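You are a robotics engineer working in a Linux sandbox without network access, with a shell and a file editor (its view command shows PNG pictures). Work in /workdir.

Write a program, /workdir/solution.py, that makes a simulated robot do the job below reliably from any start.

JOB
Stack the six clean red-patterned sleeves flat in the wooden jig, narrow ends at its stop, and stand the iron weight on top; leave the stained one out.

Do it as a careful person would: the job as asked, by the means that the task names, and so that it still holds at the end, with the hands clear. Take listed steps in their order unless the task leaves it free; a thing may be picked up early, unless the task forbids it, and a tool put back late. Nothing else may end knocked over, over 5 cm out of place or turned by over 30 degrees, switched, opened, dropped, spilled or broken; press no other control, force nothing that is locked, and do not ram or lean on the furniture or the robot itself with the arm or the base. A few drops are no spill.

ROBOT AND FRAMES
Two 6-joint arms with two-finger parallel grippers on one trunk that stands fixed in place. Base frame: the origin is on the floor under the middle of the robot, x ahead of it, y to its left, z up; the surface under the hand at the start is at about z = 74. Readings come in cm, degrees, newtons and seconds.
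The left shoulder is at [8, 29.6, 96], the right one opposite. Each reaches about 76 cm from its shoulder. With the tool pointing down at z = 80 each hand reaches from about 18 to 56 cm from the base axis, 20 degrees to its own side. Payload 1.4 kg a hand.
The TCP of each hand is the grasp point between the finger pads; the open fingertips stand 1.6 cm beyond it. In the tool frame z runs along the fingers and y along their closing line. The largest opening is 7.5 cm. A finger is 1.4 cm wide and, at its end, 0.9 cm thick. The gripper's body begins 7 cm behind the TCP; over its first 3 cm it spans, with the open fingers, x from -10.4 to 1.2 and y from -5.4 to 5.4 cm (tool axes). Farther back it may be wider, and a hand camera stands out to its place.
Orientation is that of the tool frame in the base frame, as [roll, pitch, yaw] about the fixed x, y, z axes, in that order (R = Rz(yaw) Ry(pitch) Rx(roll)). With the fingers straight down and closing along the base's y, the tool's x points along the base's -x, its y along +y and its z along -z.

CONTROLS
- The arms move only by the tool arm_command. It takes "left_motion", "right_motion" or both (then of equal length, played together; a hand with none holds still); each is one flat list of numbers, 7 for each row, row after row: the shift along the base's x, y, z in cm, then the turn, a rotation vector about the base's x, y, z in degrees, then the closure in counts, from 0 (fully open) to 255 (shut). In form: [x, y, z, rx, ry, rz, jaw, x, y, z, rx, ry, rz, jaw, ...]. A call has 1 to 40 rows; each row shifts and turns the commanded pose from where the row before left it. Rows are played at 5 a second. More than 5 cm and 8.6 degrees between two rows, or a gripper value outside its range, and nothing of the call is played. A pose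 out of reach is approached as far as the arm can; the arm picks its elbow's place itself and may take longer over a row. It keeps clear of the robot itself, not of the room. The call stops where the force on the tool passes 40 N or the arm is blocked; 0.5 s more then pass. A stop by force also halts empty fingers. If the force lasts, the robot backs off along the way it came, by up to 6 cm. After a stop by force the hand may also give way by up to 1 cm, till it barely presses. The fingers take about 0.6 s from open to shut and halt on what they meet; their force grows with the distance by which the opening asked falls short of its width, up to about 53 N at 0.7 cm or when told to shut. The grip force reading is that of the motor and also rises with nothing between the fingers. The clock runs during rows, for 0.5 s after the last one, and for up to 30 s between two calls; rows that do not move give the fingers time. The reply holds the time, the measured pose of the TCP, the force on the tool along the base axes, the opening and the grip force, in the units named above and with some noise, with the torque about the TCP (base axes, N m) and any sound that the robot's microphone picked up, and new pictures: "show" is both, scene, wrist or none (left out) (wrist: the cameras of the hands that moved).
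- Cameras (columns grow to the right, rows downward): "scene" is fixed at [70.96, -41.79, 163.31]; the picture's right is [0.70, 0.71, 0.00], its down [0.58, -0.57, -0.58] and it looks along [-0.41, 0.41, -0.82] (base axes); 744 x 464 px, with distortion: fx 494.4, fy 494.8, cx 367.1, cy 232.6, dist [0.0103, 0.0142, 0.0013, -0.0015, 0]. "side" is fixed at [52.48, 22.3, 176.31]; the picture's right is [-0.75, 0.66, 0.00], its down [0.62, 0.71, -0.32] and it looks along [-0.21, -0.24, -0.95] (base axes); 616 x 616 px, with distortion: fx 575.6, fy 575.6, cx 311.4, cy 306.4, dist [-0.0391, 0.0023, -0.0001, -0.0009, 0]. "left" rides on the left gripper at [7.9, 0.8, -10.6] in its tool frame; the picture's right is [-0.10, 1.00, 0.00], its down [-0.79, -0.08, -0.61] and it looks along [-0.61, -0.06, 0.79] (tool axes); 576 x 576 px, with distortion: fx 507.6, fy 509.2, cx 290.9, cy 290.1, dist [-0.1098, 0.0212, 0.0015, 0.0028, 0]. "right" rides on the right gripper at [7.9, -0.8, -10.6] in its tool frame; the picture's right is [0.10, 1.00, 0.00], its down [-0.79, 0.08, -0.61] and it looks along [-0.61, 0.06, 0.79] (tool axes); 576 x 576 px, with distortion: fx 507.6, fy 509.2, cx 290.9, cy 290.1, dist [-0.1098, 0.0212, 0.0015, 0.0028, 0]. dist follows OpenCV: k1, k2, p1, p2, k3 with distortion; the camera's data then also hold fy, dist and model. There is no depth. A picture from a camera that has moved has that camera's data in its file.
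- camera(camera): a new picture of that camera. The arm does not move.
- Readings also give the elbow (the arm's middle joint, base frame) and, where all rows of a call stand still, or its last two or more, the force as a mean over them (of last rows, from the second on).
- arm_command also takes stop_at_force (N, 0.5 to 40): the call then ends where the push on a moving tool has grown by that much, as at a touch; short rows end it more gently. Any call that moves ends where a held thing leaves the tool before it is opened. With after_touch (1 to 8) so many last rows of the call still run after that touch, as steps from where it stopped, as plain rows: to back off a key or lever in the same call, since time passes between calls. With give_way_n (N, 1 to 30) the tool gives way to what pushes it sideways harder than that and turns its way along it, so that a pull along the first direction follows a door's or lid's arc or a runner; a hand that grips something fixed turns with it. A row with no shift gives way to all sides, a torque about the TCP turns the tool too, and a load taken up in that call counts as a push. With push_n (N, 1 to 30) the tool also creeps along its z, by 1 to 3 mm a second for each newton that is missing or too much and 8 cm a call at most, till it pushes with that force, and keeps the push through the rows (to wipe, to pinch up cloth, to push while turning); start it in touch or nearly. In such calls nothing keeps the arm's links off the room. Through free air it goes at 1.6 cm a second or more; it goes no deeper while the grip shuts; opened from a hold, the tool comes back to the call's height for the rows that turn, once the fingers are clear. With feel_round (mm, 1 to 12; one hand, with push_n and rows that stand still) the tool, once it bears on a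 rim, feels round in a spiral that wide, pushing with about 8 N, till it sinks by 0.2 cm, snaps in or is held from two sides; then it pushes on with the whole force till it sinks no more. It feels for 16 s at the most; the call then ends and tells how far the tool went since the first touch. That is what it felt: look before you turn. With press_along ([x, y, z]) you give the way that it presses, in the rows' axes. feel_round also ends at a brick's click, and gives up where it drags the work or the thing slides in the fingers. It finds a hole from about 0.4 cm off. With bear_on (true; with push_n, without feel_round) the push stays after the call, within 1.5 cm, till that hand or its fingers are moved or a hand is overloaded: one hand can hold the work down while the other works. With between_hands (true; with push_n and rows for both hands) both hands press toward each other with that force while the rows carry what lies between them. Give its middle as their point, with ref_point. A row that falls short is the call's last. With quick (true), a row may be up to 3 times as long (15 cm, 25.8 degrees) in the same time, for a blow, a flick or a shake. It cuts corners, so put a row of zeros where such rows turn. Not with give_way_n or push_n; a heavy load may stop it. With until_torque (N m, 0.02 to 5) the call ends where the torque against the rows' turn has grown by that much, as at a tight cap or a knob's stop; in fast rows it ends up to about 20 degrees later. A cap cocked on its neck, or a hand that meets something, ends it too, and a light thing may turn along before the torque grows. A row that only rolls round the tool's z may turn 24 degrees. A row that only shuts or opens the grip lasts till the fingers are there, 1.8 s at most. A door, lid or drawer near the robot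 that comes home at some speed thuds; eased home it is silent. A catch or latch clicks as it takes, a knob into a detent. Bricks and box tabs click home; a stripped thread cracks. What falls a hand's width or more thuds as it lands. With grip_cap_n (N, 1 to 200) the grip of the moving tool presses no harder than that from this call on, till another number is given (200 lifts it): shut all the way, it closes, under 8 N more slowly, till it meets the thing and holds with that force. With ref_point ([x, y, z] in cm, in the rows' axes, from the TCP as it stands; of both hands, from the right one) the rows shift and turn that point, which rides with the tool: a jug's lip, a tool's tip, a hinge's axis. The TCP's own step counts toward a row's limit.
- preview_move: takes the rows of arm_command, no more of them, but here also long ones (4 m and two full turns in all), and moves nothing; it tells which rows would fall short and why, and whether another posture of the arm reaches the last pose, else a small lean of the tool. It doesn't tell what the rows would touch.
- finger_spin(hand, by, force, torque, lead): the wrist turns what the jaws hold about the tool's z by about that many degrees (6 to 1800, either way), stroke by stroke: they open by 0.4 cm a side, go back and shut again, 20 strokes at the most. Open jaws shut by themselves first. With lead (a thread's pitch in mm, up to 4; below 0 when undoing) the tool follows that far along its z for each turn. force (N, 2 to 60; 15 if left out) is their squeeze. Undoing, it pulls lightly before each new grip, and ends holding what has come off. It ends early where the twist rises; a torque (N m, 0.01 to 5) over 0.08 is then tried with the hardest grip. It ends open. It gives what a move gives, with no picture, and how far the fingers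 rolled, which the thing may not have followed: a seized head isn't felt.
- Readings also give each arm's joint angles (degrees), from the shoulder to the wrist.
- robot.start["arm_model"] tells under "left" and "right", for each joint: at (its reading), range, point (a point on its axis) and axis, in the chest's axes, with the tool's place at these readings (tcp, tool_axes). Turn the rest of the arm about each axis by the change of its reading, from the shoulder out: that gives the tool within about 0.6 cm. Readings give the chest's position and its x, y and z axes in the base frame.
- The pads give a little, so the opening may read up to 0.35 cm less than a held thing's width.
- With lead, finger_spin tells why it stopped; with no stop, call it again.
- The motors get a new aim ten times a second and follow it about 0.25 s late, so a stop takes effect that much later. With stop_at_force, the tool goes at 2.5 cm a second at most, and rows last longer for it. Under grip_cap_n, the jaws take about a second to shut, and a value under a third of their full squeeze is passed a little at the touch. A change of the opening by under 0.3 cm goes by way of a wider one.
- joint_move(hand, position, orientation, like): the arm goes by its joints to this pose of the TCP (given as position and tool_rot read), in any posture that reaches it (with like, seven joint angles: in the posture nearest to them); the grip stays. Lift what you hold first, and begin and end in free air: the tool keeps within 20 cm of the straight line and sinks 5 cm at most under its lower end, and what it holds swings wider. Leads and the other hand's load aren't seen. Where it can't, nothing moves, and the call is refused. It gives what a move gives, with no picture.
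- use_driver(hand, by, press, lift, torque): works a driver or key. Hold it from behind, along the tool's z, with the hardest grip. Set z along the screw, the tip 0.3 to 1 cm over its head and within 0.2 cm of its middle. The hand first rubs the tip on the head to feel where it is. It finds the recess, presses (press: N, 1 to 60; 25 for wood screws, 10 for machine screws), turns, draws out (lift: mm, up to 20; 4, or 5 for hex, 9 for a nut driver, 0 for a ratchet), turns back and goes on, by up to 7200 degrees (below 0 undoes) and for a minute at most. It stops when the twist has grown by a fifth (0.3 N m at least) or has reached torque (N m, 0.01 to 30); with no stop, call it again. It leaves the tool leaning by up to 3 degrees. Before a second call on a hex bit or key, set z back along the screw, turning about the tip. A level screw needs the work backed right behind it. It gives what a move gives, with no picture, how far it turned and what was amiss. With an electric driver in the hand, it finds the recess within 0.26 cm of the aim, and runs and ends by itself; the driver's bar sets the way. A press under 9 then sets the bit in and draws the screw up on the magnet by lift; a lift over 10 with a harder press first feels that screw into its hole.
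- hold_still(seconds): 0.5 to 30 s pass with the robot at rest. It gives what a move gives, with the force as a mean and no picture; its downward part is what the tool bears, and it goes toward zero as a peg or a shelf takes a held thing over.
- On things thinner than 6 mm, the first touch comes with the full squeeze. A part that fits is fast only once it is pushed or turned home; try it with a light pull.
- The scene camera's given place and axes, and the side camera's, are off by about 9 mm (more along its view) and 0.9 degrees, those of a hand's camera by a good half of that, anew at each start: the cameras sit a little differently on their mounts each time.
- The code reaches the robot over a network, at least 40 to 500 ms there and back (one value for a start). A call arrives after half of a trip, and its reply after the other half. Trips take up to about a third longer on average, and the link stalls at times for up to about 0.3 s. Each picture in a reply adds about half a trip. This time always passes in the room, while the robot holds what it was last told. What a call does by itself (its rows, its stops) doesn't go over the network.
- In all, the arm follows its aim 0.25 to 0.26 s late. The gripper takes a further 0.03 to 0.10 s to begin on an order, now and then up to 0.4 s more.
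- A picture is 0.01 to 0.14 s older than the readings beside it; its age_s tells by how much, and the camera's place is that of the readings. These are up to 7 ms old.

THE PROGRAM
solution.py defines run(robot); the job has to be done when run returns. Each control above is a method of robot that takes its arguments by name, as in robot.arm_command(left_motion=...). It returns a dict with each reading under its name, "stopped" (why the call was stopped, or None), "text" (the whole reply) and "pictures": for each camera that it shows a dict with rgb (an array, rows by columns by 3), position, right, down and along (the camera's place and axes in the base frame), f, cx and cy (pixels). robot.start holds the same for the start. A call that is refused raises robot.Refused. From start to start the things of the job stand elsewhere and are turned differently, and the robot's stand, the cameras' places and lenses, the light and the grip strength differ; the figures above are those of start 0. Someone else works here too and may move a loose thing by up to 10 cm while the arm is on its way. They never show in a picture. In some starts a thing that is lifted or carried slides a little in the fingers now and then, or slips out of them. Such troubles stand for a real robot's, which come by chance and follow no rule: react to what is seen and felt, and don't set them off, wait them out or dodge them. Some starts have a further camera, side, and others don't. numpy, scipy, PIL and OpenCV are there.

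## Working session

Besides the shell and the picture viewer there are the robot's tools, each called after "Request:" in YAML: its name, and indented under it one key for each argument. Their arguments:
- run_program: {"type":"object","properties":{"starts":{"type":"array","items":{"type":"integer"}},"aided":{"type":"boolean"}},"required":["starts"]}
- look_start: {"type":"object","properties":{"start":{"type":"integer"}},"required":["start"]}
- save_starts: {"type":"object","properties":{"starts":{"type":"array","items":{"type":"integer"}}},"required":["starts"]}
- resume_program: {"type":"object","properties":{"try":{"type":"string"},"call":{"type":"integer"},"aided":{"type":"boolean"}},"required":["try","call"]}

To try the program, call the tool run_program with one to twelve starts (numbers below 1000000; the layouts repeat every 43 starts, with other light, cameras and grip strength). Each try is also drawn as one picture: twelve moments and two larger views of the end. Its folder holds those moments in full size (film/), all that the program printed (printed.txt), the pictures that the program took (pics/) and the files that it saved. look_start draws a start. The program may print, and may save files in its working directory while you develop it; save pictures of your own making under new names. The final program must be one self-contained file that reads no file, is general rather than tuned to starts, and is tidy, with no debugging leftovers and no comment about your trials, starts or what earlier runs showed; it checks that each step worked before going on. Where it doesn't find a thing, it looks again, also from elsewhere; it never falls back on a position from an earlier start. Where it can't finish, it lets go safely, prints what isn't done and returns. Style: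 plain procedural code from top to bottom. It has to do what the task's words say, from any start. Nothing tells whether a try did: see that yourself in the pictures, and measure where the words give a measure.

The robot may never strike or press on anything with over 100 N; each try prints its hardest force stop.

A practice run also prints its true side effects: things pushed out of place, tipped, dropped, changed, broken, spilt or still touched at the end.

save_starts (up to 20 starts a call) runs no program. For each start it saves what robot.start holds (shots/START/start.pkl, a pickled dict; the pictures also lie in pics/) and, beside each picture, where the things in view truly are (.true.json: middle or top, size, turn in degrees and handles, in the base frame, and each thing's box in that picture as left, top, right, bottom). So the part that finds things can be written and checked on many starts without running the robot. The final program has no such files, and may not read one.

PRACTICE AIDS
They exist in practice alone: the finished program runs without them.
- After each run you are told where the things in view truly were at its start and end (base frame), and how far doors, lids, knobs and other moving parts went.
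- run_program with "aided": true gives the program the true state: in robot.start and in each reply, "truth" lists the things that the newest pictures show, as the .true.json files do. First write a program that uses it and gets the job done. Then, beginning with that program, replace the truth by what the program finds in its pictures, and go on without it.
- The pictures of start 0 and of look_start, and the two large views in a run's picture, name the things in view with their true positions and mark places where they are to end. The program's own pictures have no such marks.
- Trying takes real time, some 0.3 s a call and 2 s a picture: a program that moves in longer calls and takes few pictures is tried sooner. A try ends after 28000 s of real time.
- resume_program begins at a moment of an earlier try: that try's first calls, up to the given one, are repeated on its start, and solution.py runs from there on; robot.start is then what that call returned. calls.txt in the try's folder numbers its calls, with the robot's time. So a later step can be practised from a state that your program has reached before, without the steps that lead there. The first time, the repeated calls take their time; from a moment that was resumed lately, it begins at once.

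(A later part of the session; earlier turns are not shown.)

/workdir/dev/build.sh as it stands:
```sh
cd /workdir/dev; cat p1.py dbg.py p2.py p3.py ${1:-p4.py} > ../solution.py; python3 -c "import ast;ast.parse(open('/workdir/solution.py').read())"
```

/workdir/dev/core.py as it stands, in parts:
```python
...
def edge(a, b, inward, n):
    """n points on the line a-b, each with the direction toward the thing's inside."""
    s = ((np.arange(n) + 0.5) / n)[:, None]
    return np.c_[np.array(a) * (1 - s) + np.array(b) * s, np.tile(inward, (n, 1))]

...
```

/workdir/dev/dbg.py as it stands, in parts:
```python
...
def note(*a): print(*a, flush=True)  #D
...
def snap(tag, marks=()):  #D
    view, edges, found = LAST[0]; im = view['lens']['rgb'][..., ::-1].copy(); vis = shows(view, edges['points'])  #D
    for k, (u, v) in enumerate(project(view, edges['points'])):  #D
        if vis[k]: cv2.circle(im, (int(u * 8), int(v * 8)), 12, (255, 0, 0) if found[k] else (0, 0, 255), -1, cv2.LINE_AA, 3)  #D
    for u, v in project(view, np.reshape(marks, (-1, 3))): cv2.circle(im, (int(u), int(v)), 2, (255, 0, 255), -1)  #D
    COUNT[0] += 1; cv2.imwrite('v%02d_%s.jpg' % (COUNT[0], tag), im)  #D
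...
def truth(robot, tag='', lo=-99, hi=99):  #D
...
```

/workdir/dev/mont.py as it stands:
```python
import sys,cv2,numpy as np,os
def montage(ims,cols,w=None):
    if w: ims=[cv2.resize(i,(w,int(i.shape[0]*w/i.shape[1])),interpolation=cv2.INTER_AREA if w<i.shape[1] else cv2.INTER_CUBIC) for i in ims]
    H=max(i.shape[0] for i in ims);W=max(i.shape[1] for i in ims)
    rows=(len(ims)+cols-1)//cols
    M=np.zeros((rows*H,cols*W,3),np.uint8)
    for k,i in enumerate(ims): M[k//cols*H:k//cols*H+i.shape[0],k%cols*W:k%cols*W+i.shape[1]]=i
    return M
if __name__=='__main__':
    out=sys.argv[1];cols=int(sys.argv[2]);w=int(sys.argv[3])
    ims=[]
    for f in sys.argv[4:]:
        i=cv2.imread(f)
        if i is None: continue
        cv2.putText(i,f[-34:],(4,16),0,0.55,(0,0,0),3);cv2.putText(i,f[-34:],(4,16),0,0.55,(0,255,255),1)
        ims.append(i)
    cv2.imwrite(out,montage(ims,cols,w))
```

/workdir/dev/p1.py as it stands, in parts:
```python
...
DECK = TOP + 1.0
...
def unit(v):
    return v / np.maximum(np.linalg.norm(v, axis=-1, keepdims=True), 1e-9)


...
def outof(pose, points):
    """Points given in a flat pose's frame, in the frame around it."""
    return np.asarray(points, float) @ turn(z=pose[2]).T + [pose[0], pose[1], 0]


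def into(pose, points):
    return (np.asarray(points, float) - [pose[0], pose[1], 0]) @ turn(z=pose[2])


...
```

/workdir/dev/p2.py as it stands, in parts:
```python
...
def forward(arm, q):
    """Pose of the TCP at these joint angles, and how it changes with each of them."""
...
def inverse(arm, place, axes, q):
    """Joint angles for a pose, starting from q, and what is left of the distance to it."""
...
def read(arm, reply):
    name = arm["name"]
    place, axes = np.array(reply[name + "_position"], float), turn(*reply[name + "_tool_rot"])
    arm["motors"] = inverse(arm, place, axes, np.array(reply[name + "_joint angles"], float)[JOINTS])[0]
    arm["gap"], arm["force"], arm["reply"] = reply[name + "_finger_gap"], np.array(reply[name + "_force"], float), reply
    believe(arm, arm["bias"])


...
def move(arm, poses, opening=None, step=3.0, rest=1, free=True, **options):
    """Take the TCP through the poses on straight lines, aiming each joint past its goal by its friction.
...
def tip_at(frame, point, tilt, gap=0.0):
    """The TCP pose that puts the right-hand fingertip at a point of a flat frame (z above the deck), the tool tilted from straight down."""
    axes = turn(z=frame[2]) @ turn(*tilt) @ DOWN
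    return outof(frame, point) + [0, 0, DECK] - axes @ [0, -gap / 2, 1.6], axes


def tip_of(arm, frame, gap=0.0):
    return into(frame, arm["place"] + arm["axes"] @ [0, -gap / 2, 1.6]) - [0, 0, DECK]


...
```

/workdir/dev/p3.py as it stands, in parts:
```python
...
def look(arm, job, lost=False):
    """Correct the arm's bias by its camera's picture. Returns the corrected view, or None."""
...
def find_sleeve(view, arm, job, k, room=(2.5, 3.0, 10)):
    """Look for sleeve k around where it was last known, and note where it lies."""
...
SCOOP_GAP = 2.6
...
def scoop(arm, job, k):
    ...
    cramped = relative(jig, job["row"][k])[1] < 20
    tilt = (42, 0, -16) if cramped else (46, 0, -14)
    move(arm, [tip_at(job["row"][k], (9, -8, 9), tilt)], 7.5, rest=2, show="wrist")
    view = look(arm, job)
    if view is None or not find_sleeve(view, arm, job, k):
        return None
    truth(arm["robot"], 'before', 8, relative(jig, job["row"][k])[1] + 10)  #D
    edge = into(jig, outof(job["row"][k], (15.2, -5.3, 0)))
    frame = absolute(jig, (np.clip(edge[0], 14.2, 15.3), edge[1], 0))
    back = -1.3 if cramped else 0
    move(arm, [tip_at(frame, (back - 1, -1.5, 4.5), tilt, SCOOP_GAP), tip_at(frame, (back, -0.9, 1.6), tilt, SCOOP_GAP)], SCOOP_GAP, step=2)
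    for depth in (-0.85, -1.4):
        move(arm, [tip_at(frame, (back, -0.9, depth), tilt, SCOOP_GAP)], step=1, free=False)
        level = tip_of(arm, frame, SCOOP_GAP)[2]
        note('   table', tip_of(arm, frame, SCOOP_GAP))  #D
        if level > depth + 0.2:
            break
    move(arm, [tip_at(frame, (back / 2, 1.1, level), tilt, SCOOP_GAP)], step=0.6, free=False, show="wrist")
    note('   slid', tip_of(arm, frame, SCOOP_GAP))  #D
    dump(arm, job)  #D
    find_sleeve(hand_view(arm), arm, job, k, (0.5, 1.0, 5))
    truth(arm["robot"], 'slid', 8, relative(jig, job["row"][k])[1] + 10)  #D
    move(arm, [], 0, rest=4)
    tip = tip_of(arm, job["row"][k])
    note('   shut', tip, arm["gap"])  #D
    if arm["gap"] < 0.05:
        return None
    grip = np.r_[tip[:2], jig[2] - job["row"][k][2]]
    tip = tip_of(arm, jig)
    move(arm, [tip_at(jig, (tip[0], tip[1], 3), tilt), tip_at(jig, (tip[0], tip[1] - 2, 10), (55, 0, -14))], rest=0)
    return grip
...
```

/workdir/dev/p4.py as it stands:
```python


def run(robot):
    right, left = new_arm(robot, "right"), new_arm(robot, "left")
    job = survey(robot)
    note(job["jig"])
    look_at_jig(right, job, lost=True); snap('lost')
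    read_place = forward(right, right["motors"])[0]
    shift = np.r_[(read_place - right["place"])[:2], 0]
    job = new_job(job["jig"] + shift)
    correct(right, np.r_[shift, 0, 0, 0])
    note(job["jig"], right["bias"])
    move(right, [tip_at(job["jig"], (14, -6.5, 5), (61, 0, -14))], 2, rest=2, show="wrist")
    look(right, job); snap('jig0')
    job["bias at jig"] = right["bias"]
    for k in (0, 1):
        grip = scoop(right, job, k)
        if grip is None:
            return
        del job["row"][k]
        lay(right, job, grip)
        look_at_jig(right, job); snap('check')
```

Request:
run_program:
  starts: [1,2]
  aided: true

```text
start 1: the program ran to its end; ended at 58 s after 30 calls; force stops 0; side effects: none; picture: runs/028_start1/film.png
truly, at the start (base frame, cm): red-patterned sleeve middle [43.4, 39.2, 75.0]; red-patterned sleeve middle [43.7, 31.9, 75.0]; red-patterned sleeve middle [44.0, 25.1, 75.0]; red-patterned sleeve middle [43.4, 17.9, 75.0]; red-patterned sleeve middle [44.0, 3.9, 75.0]; red-patterned sleeve middle [43.4, -3.2, 75.0]; round iron weight middle [63.7, -15.8, 76.3], turned -60.0 degrees; red locking key middle [33.5, -37.0, 75.0], turned -83.0 degrees; steel printing frame middle [36.0, -54.5, 74.9], turned -90.0 degrees; red locking key middle [41.5, -37.0, 75.0], turned -98.0 degrees; stained red-patterned sleeve middle [43.7, 11.1, 75.0]; spit picture block middle [52.8, -41.5, 75.2], turned -2.0 degrees; letter r block middle [52.8, -48.0, 75.2], turned -96.0 degrees; letter a block middle [52.8, -35.0, 75.2], turned -87.0 degrees; letter a block middle [60.5, -46.1, 75.2], turned 88.0 degrees; letter o block middle [60.5, -40.6, 75.2], turned -85.0 degrees
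truly, at the end (base frame, cm): red-patterned sleeve middle [43.4, 39.2, 75.0]; red-patterned sleeve middle [43.7, 31.9, 75.0]; red-patterned sleeve middle [44.0, 25.0, 75.0]; red-patterned sleeve middle [43.5, 18.0, 75.0]; red-patterned sleeve middle [43.7, -19.8, 75.3]; red-patterned sleeve middle [43.7, -19.2, 75.2]; round iron weight middle [63.7, -15.8, 76.3], turned -60.0 degrees; red locking key middle [33.5, -37.0, 75.0], turned -83.0 degrees; red locking key middle [41.5, -37.0, 75.0], turned -98.0 degrees; letter a block middle [52.8, -35.0, 75.2], turned -87.0 degrees; spit picture block middle [52.8, -41.5, 75.2], turned -2.0 degrees; stained red-patterned sleeve middle [44.7, 10.8, 75.0]; letter m block middle [60.5, -35.0, 75.2], turned -94.0 degrees; letter r block middle [52.8, -48.0, 75.2], turned -96.0 degrees; letter o block middle [60.5, -40.6, 75.2], turned -85.0 degrees; steel printing frame middle [36.0, -54.5, 74.9], turned -90.0 degrees
.47 -0.29] 44 [1.   1.06]
     TRUE slid [-0.1 16.5 -0.6] z0.1 [ 0.5 23.5 -0.2] z0.1
   shut [15.23 -3.35  0.06] 0.17
  mv r t 20.9 err [ 0.29 -0.16 -0.23] [-1.02 -0.26 -0.25] F [ 4.6  0.4 -2.8] gap 0.17 
  mv r t 22.4 err [ 0.6  -0.25 -0.34] [-1.94 -0.79 -1.27] F [-5.5  4.1  1.4] gap 0.13 
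  mv r t 25.5 err [ 0.1   0.01 -0.22] [ 0.03 -0.31  0.08] F [ 5.2 -1.8 -3.6] gap 0.13 
   laid [15.53 -3.34  2.28] 0.13
  mv r t 29.8 err [-0.26  0.12 -0.24] [ 0.34  1.25 -0.12] F [ 3.9 -1.1 -3.1] gap 1.98 
   dump 5
   cam [ 0.  0. -0.] [ 0.02  0.21 -0.23  0.55  0.01 -0.05] 141 0.89
     TRUE laid [0.5 0.3 0.4] z0.4 [ 1.2 24.8 -5.8] z0.1 s[ 0.9 29.7  2.5] z0.1 [-0.1 37.4 -0.2] z0.1 [ 0.5 44.5  0.2] z0.1 [ 0.2 51.5 -0.6] z0.1 [-0.1 58.5  0.6] z0.1
  mv r t 32.5 err [ 0.23 -0.01  0.31] [ 0.09 -1.2   0.36] F [ 4.4 -1.4 -1. ] gap 7.51 
   dump 6
   cam [ 0.  0. -0.] [-0.33 -0.61 -0.03  0.62  0.07 -0.56] 305 0.89
  mv r t 35.6 err [-0.04  0.07 -0.14] [-0.21  0.21  0.11] F [-4.7 -0.8  1.8] gap 7.51 
   dump 7
   cam [ 0.  0. -0.] [-0.2  -0.1   0.52 -0.13 -0.28 -0.43] 104 0.95
   sleeve 1 [ 0.98 24.47 -6.24] [ 0.    0.   -0.   -0.12 -0.01 -0.12] 111 [0.98 0.99]
     TRUE before [ 1.2 24.8 -5.8] z0.1 s[ 0.9 29.7  2.5] z0.1
  mv r t 39.1 err [0.13 0.02 0.06] [ 0.09 -0.32 -0.35] F [-7.1 -2.4  2.5] gap 2.62 
  mv r t 40.6 err [0.24 0.11 0.69] [ 0.68 -0.36  0.15] F [-5.9 -1.7  5.2] gap 2.61 
   table [ 0.25 -0.77 -0.15]
  mv r t 42.3 err [0.44 0.01 0.26] [ 0.17 -0.64 -0.17] F [-5.6 -2.7  3. ] gap 2.62 
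   slid [0.46 1.1  0.11]
   dump 8
   sleeve 1 [ 0.98 24.16 -3.82] [-0.15 -0.04 -0.18 -0.35 -0.02 -0.3 ] 38 [1. 1.]
     TRUE slid [ 1.3 24.9 -5. ] z0.1 s[ 0.9 29.7  2.6] z0.1
   shut [15.17 -3.68  0.85] 0.15
  mv r t 46.1 err [ 0.42 -0.07 -0.38] [-0.64 -0.58 -0.67] F [ 6.1  1.3 -2.8] gap 0.15 
  mv r t 48.2 err [ 0.85 -0.34 -0.2 ] [-1.54 -1.37 -1.21] F [-6.4  3.6  1.6] gap 0.14 
  mv r t 51.3 err [-0.22  0.02 -0.3 ] [0.24 0.39 0.11] F [ 5.7 -2.5 -3.8] gap 0.14 
   laid [15.14 -3.65  2.2 ] 0.14
  mv r t 55.6 err [-0.01  0.08 -0.08] [ 0.4   0.57 -0.04] F [ 4.5 -4.  -2.4] gap 1.98 
   dump 9
   cam [ 0.  0. -0.] [-0.08 -0.05  0.05 -0.37  0.05  0.  ] 202 0.98
     TRUE laid [ 0.2 -0.1 -1.1] z0.6 [0.2 0.2 0.4] z0.4 s[ 1.2 30.   1.1] z0.1 [-0.  37.5 -0.2] z0.1 [ 0.5 44.5  0.2] z0.1 [ 0.2 51.5 -0.6] z0.1 [-0.1 58.5  0.6] z0.1
  mv r t 58.3 err [ 0.14 -0.06  0.35] [ 0.01 -0.47 -0.25] F [ 4.5 -2.5 -0.5] gap 7.49 
   dump 10
   cam [ 0.  0. -0.] [-0.24 -0.5   0.11  0.34  0.07 -0.44] 431 0.9

start 2: the program ran to its end; ended at 23 s after 10 calls; force stops 0; side effects: red sleeve is still touched; picture: runs/028_start2/film.png
truly, at the start (base frame, cm): red-patterned sleeve middle [33.4, 34.2, 75.0]; red-patterned sleeve middle [33.7, 26.9, 75.0]; red-patterned sleeve middle [34.0, 20.1, 75.0]; red-patterned sleeve middle [33.4, 12.9, 75.0]; red-patterned sleeve middle [34.0, -1.1, 75.0]; red-patterned sleeve middle [33.4, -8.2, 75.0]; round iron weight middle [64.8, -29.9, 76.3], turned -159.0 degrees; stained red-patterned sleeve middle [33.7, 6.1, 75.0]; red locking key middle [23.5, -42.0, 75.0], turned -83.0 degrees; red locking key middle [31.5, -42.0, 75.0], turned -98.0 degrees; steel printing frame middle [26.0, -59.5, 74.9], turned -90.0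 degrees; spit picture block middle [42.8, -46.5, 75.2], turned -2.0 degrees; letter r block middle [42.8, -53.0, 75.2], turned -96.0 degrees; letter a block middle [42.8, -40.0, 75.2], turned -87.0 degrees; letter o block middle [50.5, -45.6, 75.2], turned -85.0 degrees; letter a block middle [50.5, -51.1, 75.2], turned 88.0 degrees
truly, at the end (base frame, cm): red-patterned sleeve middle [33.4, 34.2, 75.0]; red-patterned sleeve middle [33.7, 26.9, 75.0]; red-patterned sleeve middle [34.0, 20.1, 75.0]; red-patterned sleeve middle [33.4, 12.9, 75.0]; red-patterned sleeve middle [34.0, -1.1, 75.0]; red-patterned sleeve middle [33.8, -7.3, 75.0]; round iron weight middle [64.8, -29.9, 76.3], turned -159.0 degrees; stained red-patterned sleeve middle [33.7, 6.1, 75.0]; letter a block middle [42.8, -40.0, 75.2], turned -87.0 degrees; red locking key middle [31.5, -42.0, 75.0], turned -98.0 degrees; red locking key middle [23.5, -42.0, 75.0], turned -83.0 degrees; letter m block middle [50.5, -40.0, 75.2], turned -94.0 degrees; spit picture block middle [42.8, -46.5, 75.2], turned -2.0 degrees; letter o block middle [50.5, -45.6, 75.2], turned -85.0 degrees; letter r block middle [42.8, -53.0, 75.2], turned -96.0 degrees; letter a block middle [50.5, -51.1, 75.2], turned 88.0 degrees
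[ 18.5 -21.    1. ]
  mv r t 4.9 err [-0.16 -0.09  0.16] [-0.24 -0.15 -0.  ] F [ 3.9 -4.2  0. ] gap 7.5 
   dump 1
   cam [-2.   2.5  4. ] [ 0.94  0.88 -0.77 -2.19 -0.75 -0.87] 162 0.96
[ 19.56 -24.38   1.  ] [ 1.86  0.93 -0.04 -1.2   2.01 -1.5 ]
  mv r t 7.9 err [ 0.01 -0.09 -0.2 ] [ 0.05 -0.01  0.05] F [-3.9  5.2  1.6] gap 2.01 
   dump 2
   cam [ 0.  0. -0.] [ 0.53  0.46  0.13 -0.16 -0.37  0.56] 104 0.88
  mv r t 10.9 err [-0.11  0.1  -0.07] [ 0.27 -0.28  0.21] F [ 4.4 -1.9 -0.6] gap 7.51 
   dump 3
   cam [ 0.  0. -0.] [-0.08 -0.68 -0.2  -0.48  0.64 -0.79] 109 0.96
   sleeve 0 [-0.16 16.57 -1.08] [-0.   -0.01 -0.    0.05 -0.02  0.01] 127 [0.97 0.99]
     TRUE before [-0.1 16.5 -0.6] z0.1 [ 0.5 23.5 -0.2] z0.1
  mv r t 15.0 err [-0.15  0.02 -0.2 ] [-0.22  0.73 -0.31] F [-4.3 -2.2  2.4] gap 2.57 
  mv r t 16.7 err [-0.5  -0.07  0.16] [ 0.28  1.43 -0.31] F [-0.2 -2.   7.1] gap 2.57 
   table [-1.86 -0.95 -0.69]
  mv r t 17.9 err [-0.45 -0.05  0.66] [ 0.77  1.7  -0.43] F [-7.9 -6.2 14.2] gap 2.56 
   table [-1.81 -0.91 -0.74]
  mv r t 19.8 err [-0.94 -1.71  0.02] [-1.27  4.23 -2.62] F [ -8.8 -17.4  17. ] gap 2.6 
   slid [-1.77 -0.63 -0.72]
   dump 4
   sleeve 0 [ 0.43 16.46 -1.  ] [ 0.17 -0.17  0.04 -0.03 -0.18 -0.44] 62 [1. 1.]
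     TRUE slid [-0.1 16.5 -0.6] z0.1 [ 0.5 23.5 -0.2] z0.1
   shut [14.62 -3.31  0.18] 0.0
```

```bash
cd /workdir; head -22 runs/028_start1/printed.txt | cut -c1-150; python3 dev/mont.py dev/a.png 5 380 runs/028_start1/v*.jpg runs/028_start2/v*.jpg
```

```text
[ 29.   -20.25   1.  ]
  mv r t 4.7 err [-0.35  0.12 -0.39] [0.08 0.8  0.2 ] F [ 0.3 -0.2  2.9] gap 7.5 
   dump 1
   cam [ 0. -2.  4.] [-0.37  1.22 -0.69 -1.3  -1.91 -2.61] 178 0.94
[ 29.37 -19.47   1.  ] [ 0.59 -0.34  1.39 -2.43  1.01 -1.1 ]
  mv r t 7.6 err [ 0.13 -0.1   0.09] [-0.44 -0.16 -0.15] F [-5.5  4.8  2. ] gap 1.97 
   dump 2
   cam [ 0.  0. -0.] [ 0.3   0.47 -0.19 -0.32  0.33  0.94] 109 0.89
  mv r t 10.6 err [-0.13  0.14  0.07] [ 0.06 -0.18 -0.07] F [ 5.4 -0.2 -1.5] gap 7.47 
   dump 3
   cam [ 0.  0. -0.] [-0.29 -0.24  0.2   0.16  0.46 -0.78] 121 0.96
   sleeve 0 [-0.24 16.6  -1.15] [-0.02 -0.04  0.    0.21 -0.05  0.01] 139 [0.96 0.99]
     TRUE before [-0.1 16.5 -0.6] z0.1 [ 0.5 23.5 -0.2] z0.1
  mv r t 13.7 err [-0.07 -0.25 -0.12] [-0.21  0.7  -0.25] F [-6.3 -2.2  2.1] gap 2.62 
  mv r t 15.2 err [-0.07 -0.16  0.39] [ 0.03  0.43 -0.06] F [-2.6 -2.5  7.5] gap 2.61 
   table [-1.39 -1.06 -0.46]
  mv r t 16.9 err [ 0.15 -0.32  0.1 ] [ 0.    0.02 -0.19] F [-8.6 -3.5  5. ] gap 2.62 
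   slid [-0.5   0.78 -0.36]
   dump 4
   sleeve 0 [-0.4  16.51 -0.94] [ 0.05  0.07 -0.28 -0.03 -0.47 -0.29] 44 [1.   1.06]
     TRUE slid [-0.1 16.5 -0.6] z0.1 [ 0.5 23.5 -0.2] z0.1
   shut [15.23 -3.35  0.06] 0.17
```

View /workdir/dev/a.png

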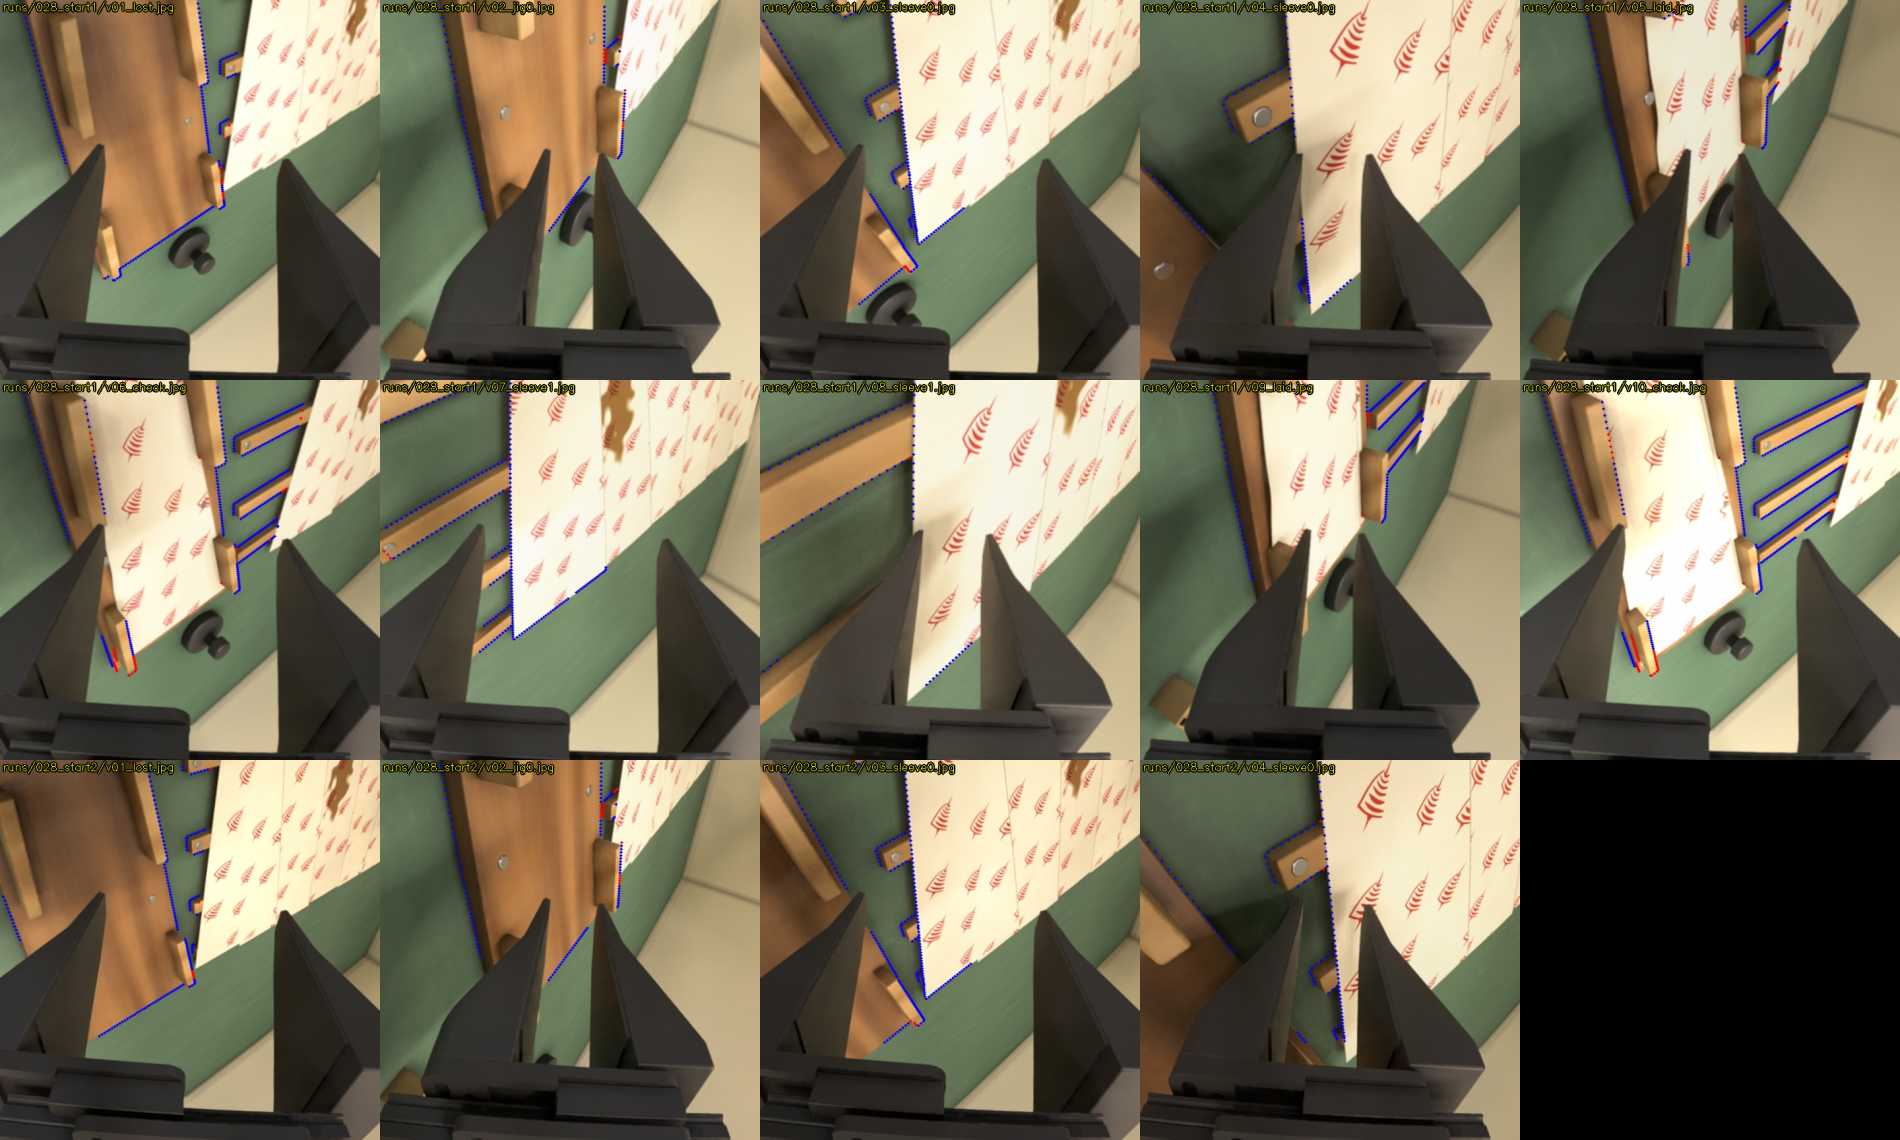

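```bash
cd /workdir/dev; python3 - <<'E'
s=open('p3.py').read()
a=s.index('    for depth in (-0.85');b=s.index('    move(arm, [], 0, rest=4)')
s=s[:a]+'''    for depth in (-0.95, -1.35):
        move(arm, [tip_at(frame, (back, -0.9, depth), tilt, SCOOP_GAP)], step=1, free=False)
        level = tip_of(arm, frame, SCOOP_GAP)[2]
        note('   table', tip_of(arm, frame, SCOOP_GAP))  #D
        if level > depth + 0.1:
            break
    move(arm, [tip_at(frame, p, tilt, SCOOP_GAP) for p in ((back, -0.85, level + 0.15), (back / 2, 1.1, level + 0.12))], step=0.6, free=False)
    note('   slid', tip_of(arm, frame, SCOOP_GAP) - [0, 0, level])  #D
'''+s[b:]
s=s.replace("np.clip(edge[0], 14.2, 15.3)","np.clip(edge[0], 14.2, 15.1)")
s+='''

def leaning(arm, points, leans=(0, 10, 20, 30, 40)):
    """The most upright tilt, leaning away from the arm's shoulder, with which the fingertips reach all these points."""
    middle = np.mean(points, 0) - forward(arm, arm["motors"])[0] + arm["place"] - arm["chest"] - arm["model"]["point"][0]
    for lean in leans:
        tilt = (0, -lean, np.degrees(np.arctan2(middle[1], middle[0])))
        poses = [tip_at((0, 0, 0), point + 3 * unit(middle * [1, 1, 0]) - [0, 0, DECK], tilt) for point in points]
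        if all(inverse(arm, *pose, arm["motors"])[1] < 0.05 for pose in poses):
            break
    return tilt
'''
open('p3.py','w').write(s)
s=open('p4.py').read()
s+='''    move(right, [tip_at(job["jig"], (7, -12, 14), (30, 0, -14))], rest=0)
    jig = job["jig"]
    def see(lost=False):
        move(left, [tip_at(job["row"][2], (7, -2, 10), (0, 5, -15))], 7.5, rest=2, show="wrist")
        v = look(left, job, lost); snap('left'); find_sleeve(v, left, job, 2)
    see(True)
    for x, gap, depth, dy in ((15.2, 0, -0.5, -9), (14.7, 3, -0.5, 7), (14.7, 3, -0.5, -7), (18, 0, -0.7, 7), (18, 0, -0.7, -7), (11, 0, -0.7, 7), (14.7, 3, -0.8, -7)):
        y = into(jig, outof(job["row"][2], (x, -1.5, 0)))[1]
        tilt = leaning(left, [outof(jig, (x, y, DECK)), outof(jig, (x, y + dy, DECK))]); note('VARIANT', x, gap, depth, dy, tilt)
        move(left, [tip_at(jig, (x, y, 1.5), tilt)], gap, rest=2)
        move(left, [tip_at(jig, (x, y, depth), tilt)], step=1, free=False, show="wrist")
        move(left, [tip_at(jig, (x, y + dy, depth), tilt)], step=1.2, free=False, show="wrist")
        move(left, [tip_at(jig, (x, y + dy, 3), tilt)], rest=0)
        job["row"][2] = job["row"][2] + [0, dy, 0]
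        truth(robot, 'dragged', 8, 50)
        see()
'''
open('p4.py','w').write(s)
E
sh build.sh
```

```text
(no output)
```

Request:
run_program:
  starts: [2]
  aided: true

```text
start 2: the program ran to its end; ended at 20 s after 8 calls; force stops 0; side effects: red sleeve is still touched; picture: runs/029_start2/film.png
truly, at the start (base frame, cm): red-patterned sleeve middle [33.4, 34.2, 75.0]; red-patterned sleeve middle [33.7, 26.9, 75.0]; red-patterned sleeve middle [34.0, 20.1, 75.0]; red-patterned sleeve middle [33.4, 12.9, 75.0]; red-patterned sleeve middle [34.0, -1.1, 75.0]; red-patterned sleeve middle [33.4, -8.2, 75.0]; round iron weight middle [64.8, -29.9, 76.3], turned -159.0 degrees; stained red-patterned sleeve middle [33.7, 6.1, 75.0]; red locking key middle [23.5, -42.0, 75.0], turned -83.0 degrees; red locking key middle [31.5, -42.0, 75.0], turned -98.0 degrees; steel printing frame middle [26.0, -59.5, 74.9], turned -90.0 degrees; spit picture block middle [42.8, -46.5, 75.2], turned -2.0 degrees; letter r block middle [42.8, -53.0, 75.2], turned -96.0 degrees; letter a block middle [42.8, -40.0, 75.2], turned -87.0 degrees; letter o block middle [50.5, -45.6, 75.2], turned -85.0 degrees; letter a block middle [50.5, -51.1, 75.2], turned 88.0 degrees
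truly, at the end (base frame, cm): red-patterned sleeve middle [33.4, 34.2, 75.0]; red-patterned sleeve middle [33.7, 26.9, 75.0]; red-patterned sleeve middle [34.0, 20.1, 75.0]; red-patterned sleeve middle [33.4, 12.9, 75.0]; red-patterned sleeve middle [34.0, -1.1, 75.0]; red-patterned sleeve middle [33.7, -7.4, 75.0]; round iron weight middle [64.8, -29.9, 76.3], turned -159.0 degrees; stained red-patterned sleeve middle [33.7, 6.1, 75.0]; letter a block middle [42.8, -40.0, 75.2], turned -87.0 degrees; red locking key middle [31.5, -42.0, 75.0], turned -98.0 degrees; red locking key middle [23.5, -42.0, 75.0], turned -83.0 degrees; letter m block middle [50.5, -40.0, 75.2], turned -94.0 degrees; spit picture block middle [42.8, -46.5, 75.2], turned -2.0 degrees; letter o block middle [50.5, -45.6, 75.2], turned -85.0 degrees; letter r block middle [42.8, -53.0, 75.2], turned -96.0 degrees; letter a block middle [50.5, -51.1, 75.2], turned 88.0 degrees
[ 18.5 -21.    1. ]
  mv r t 4.1 err [-0.17 -0.08  0.15] [-0.46 -0.2   0.1 ] F [ 3.7 -4.4  0. ] gap 7.5 
   dump 1
   cam [-1.5  2.5  4. ] [ 0.47  0.88 -0.76 -2.18 -0.78 -0.89] 162 0.96
[ 19.53 -24.38   1.  ] [ 1.84  0.87 -0.01 -1.21  1.98 -1.5 ]
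  mv r t 7.1 err [ 0.02 -0.16 -0.16] [-0.04 -0.02  0.02] F [-3.9  5.4  1.7] gap 2.01 
   dump 2
   cam [ 0.  0. -0.] [ 0.49  0.46  0.11 -0.23 -0.33  0.53] 104 0.87
  mv r t 10.2 err [-0.12 -0.   -0.04] [ 0.1  -0.08 -0.11] F [ 4.2 -2.4 -0.7] gap 7.51 
   dump 3
   cam [ 0.  0. -0.] [-0.09 -0.67 -0.19 -0.42  0.67 -0.65] 111 0.96
   sleeve 0 [-0.16 16.57 -1.08] [-0.01 -0.01 -0.    0.05 -0.04  0.01] 128 [0.96 0.99]
     TRUE before [-0.1 16.5 -0.6] z0.1 [ 0.5 23.5 -0.2] z0.1
  mv r t 14.2 err [-0.18  0.03 -0.24] [-0.11  0.68 -0.08] F [-4.2 -2.2  2.4] gap 2.57 
  mv r t 15.8 err [-0.47 -0.06  0.26] [ 0.22  1.11 -0.18] F [ 0.2 -1.7  6.7] gap 2.57 
   table [-1.81 -0.94 -0.69]
  mv r t 18.0 err [-0.87 -1.6  -0.12] [-1.18  3.76 -2.31] F [ -6.9 -15.2  13.6] gap 2.58 
   slid [-1.68 -0.52  0.  ]
   shut [14.84 -3.16  0.28] 0.02
```

```bash
cd /workdir; ls dev; ls runs | tail -10; cat dev/build.sh
```

```text
__pycache__
a.png
b.png
ba.py
build.sh
cam.py
col.py
core.py
crop.py
dbg.py
g1.py
kin.py
lib.py
m1.png
mat.py
mont.py
motion.py
o.py
p1.py
p2.py
p3.py
p4.py
reach.py
t1.py
t2.py
t3.py
t4.py
t5.py
t6.py
t7.py
trk.py
v2.py
x.py
zoom.py
022_start1
023_start1
024_start1
025_start1
026_start1
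027_start1
027_start2
028_start1
028_start2
029_start2
cd /workdir/dev; cat p1.py dbg.py p2.py p3.py ${1:-p4.py} > ../solution.py; python3 -c "import ast;ast.parse(open('/workdir/solution.py').read())"
```

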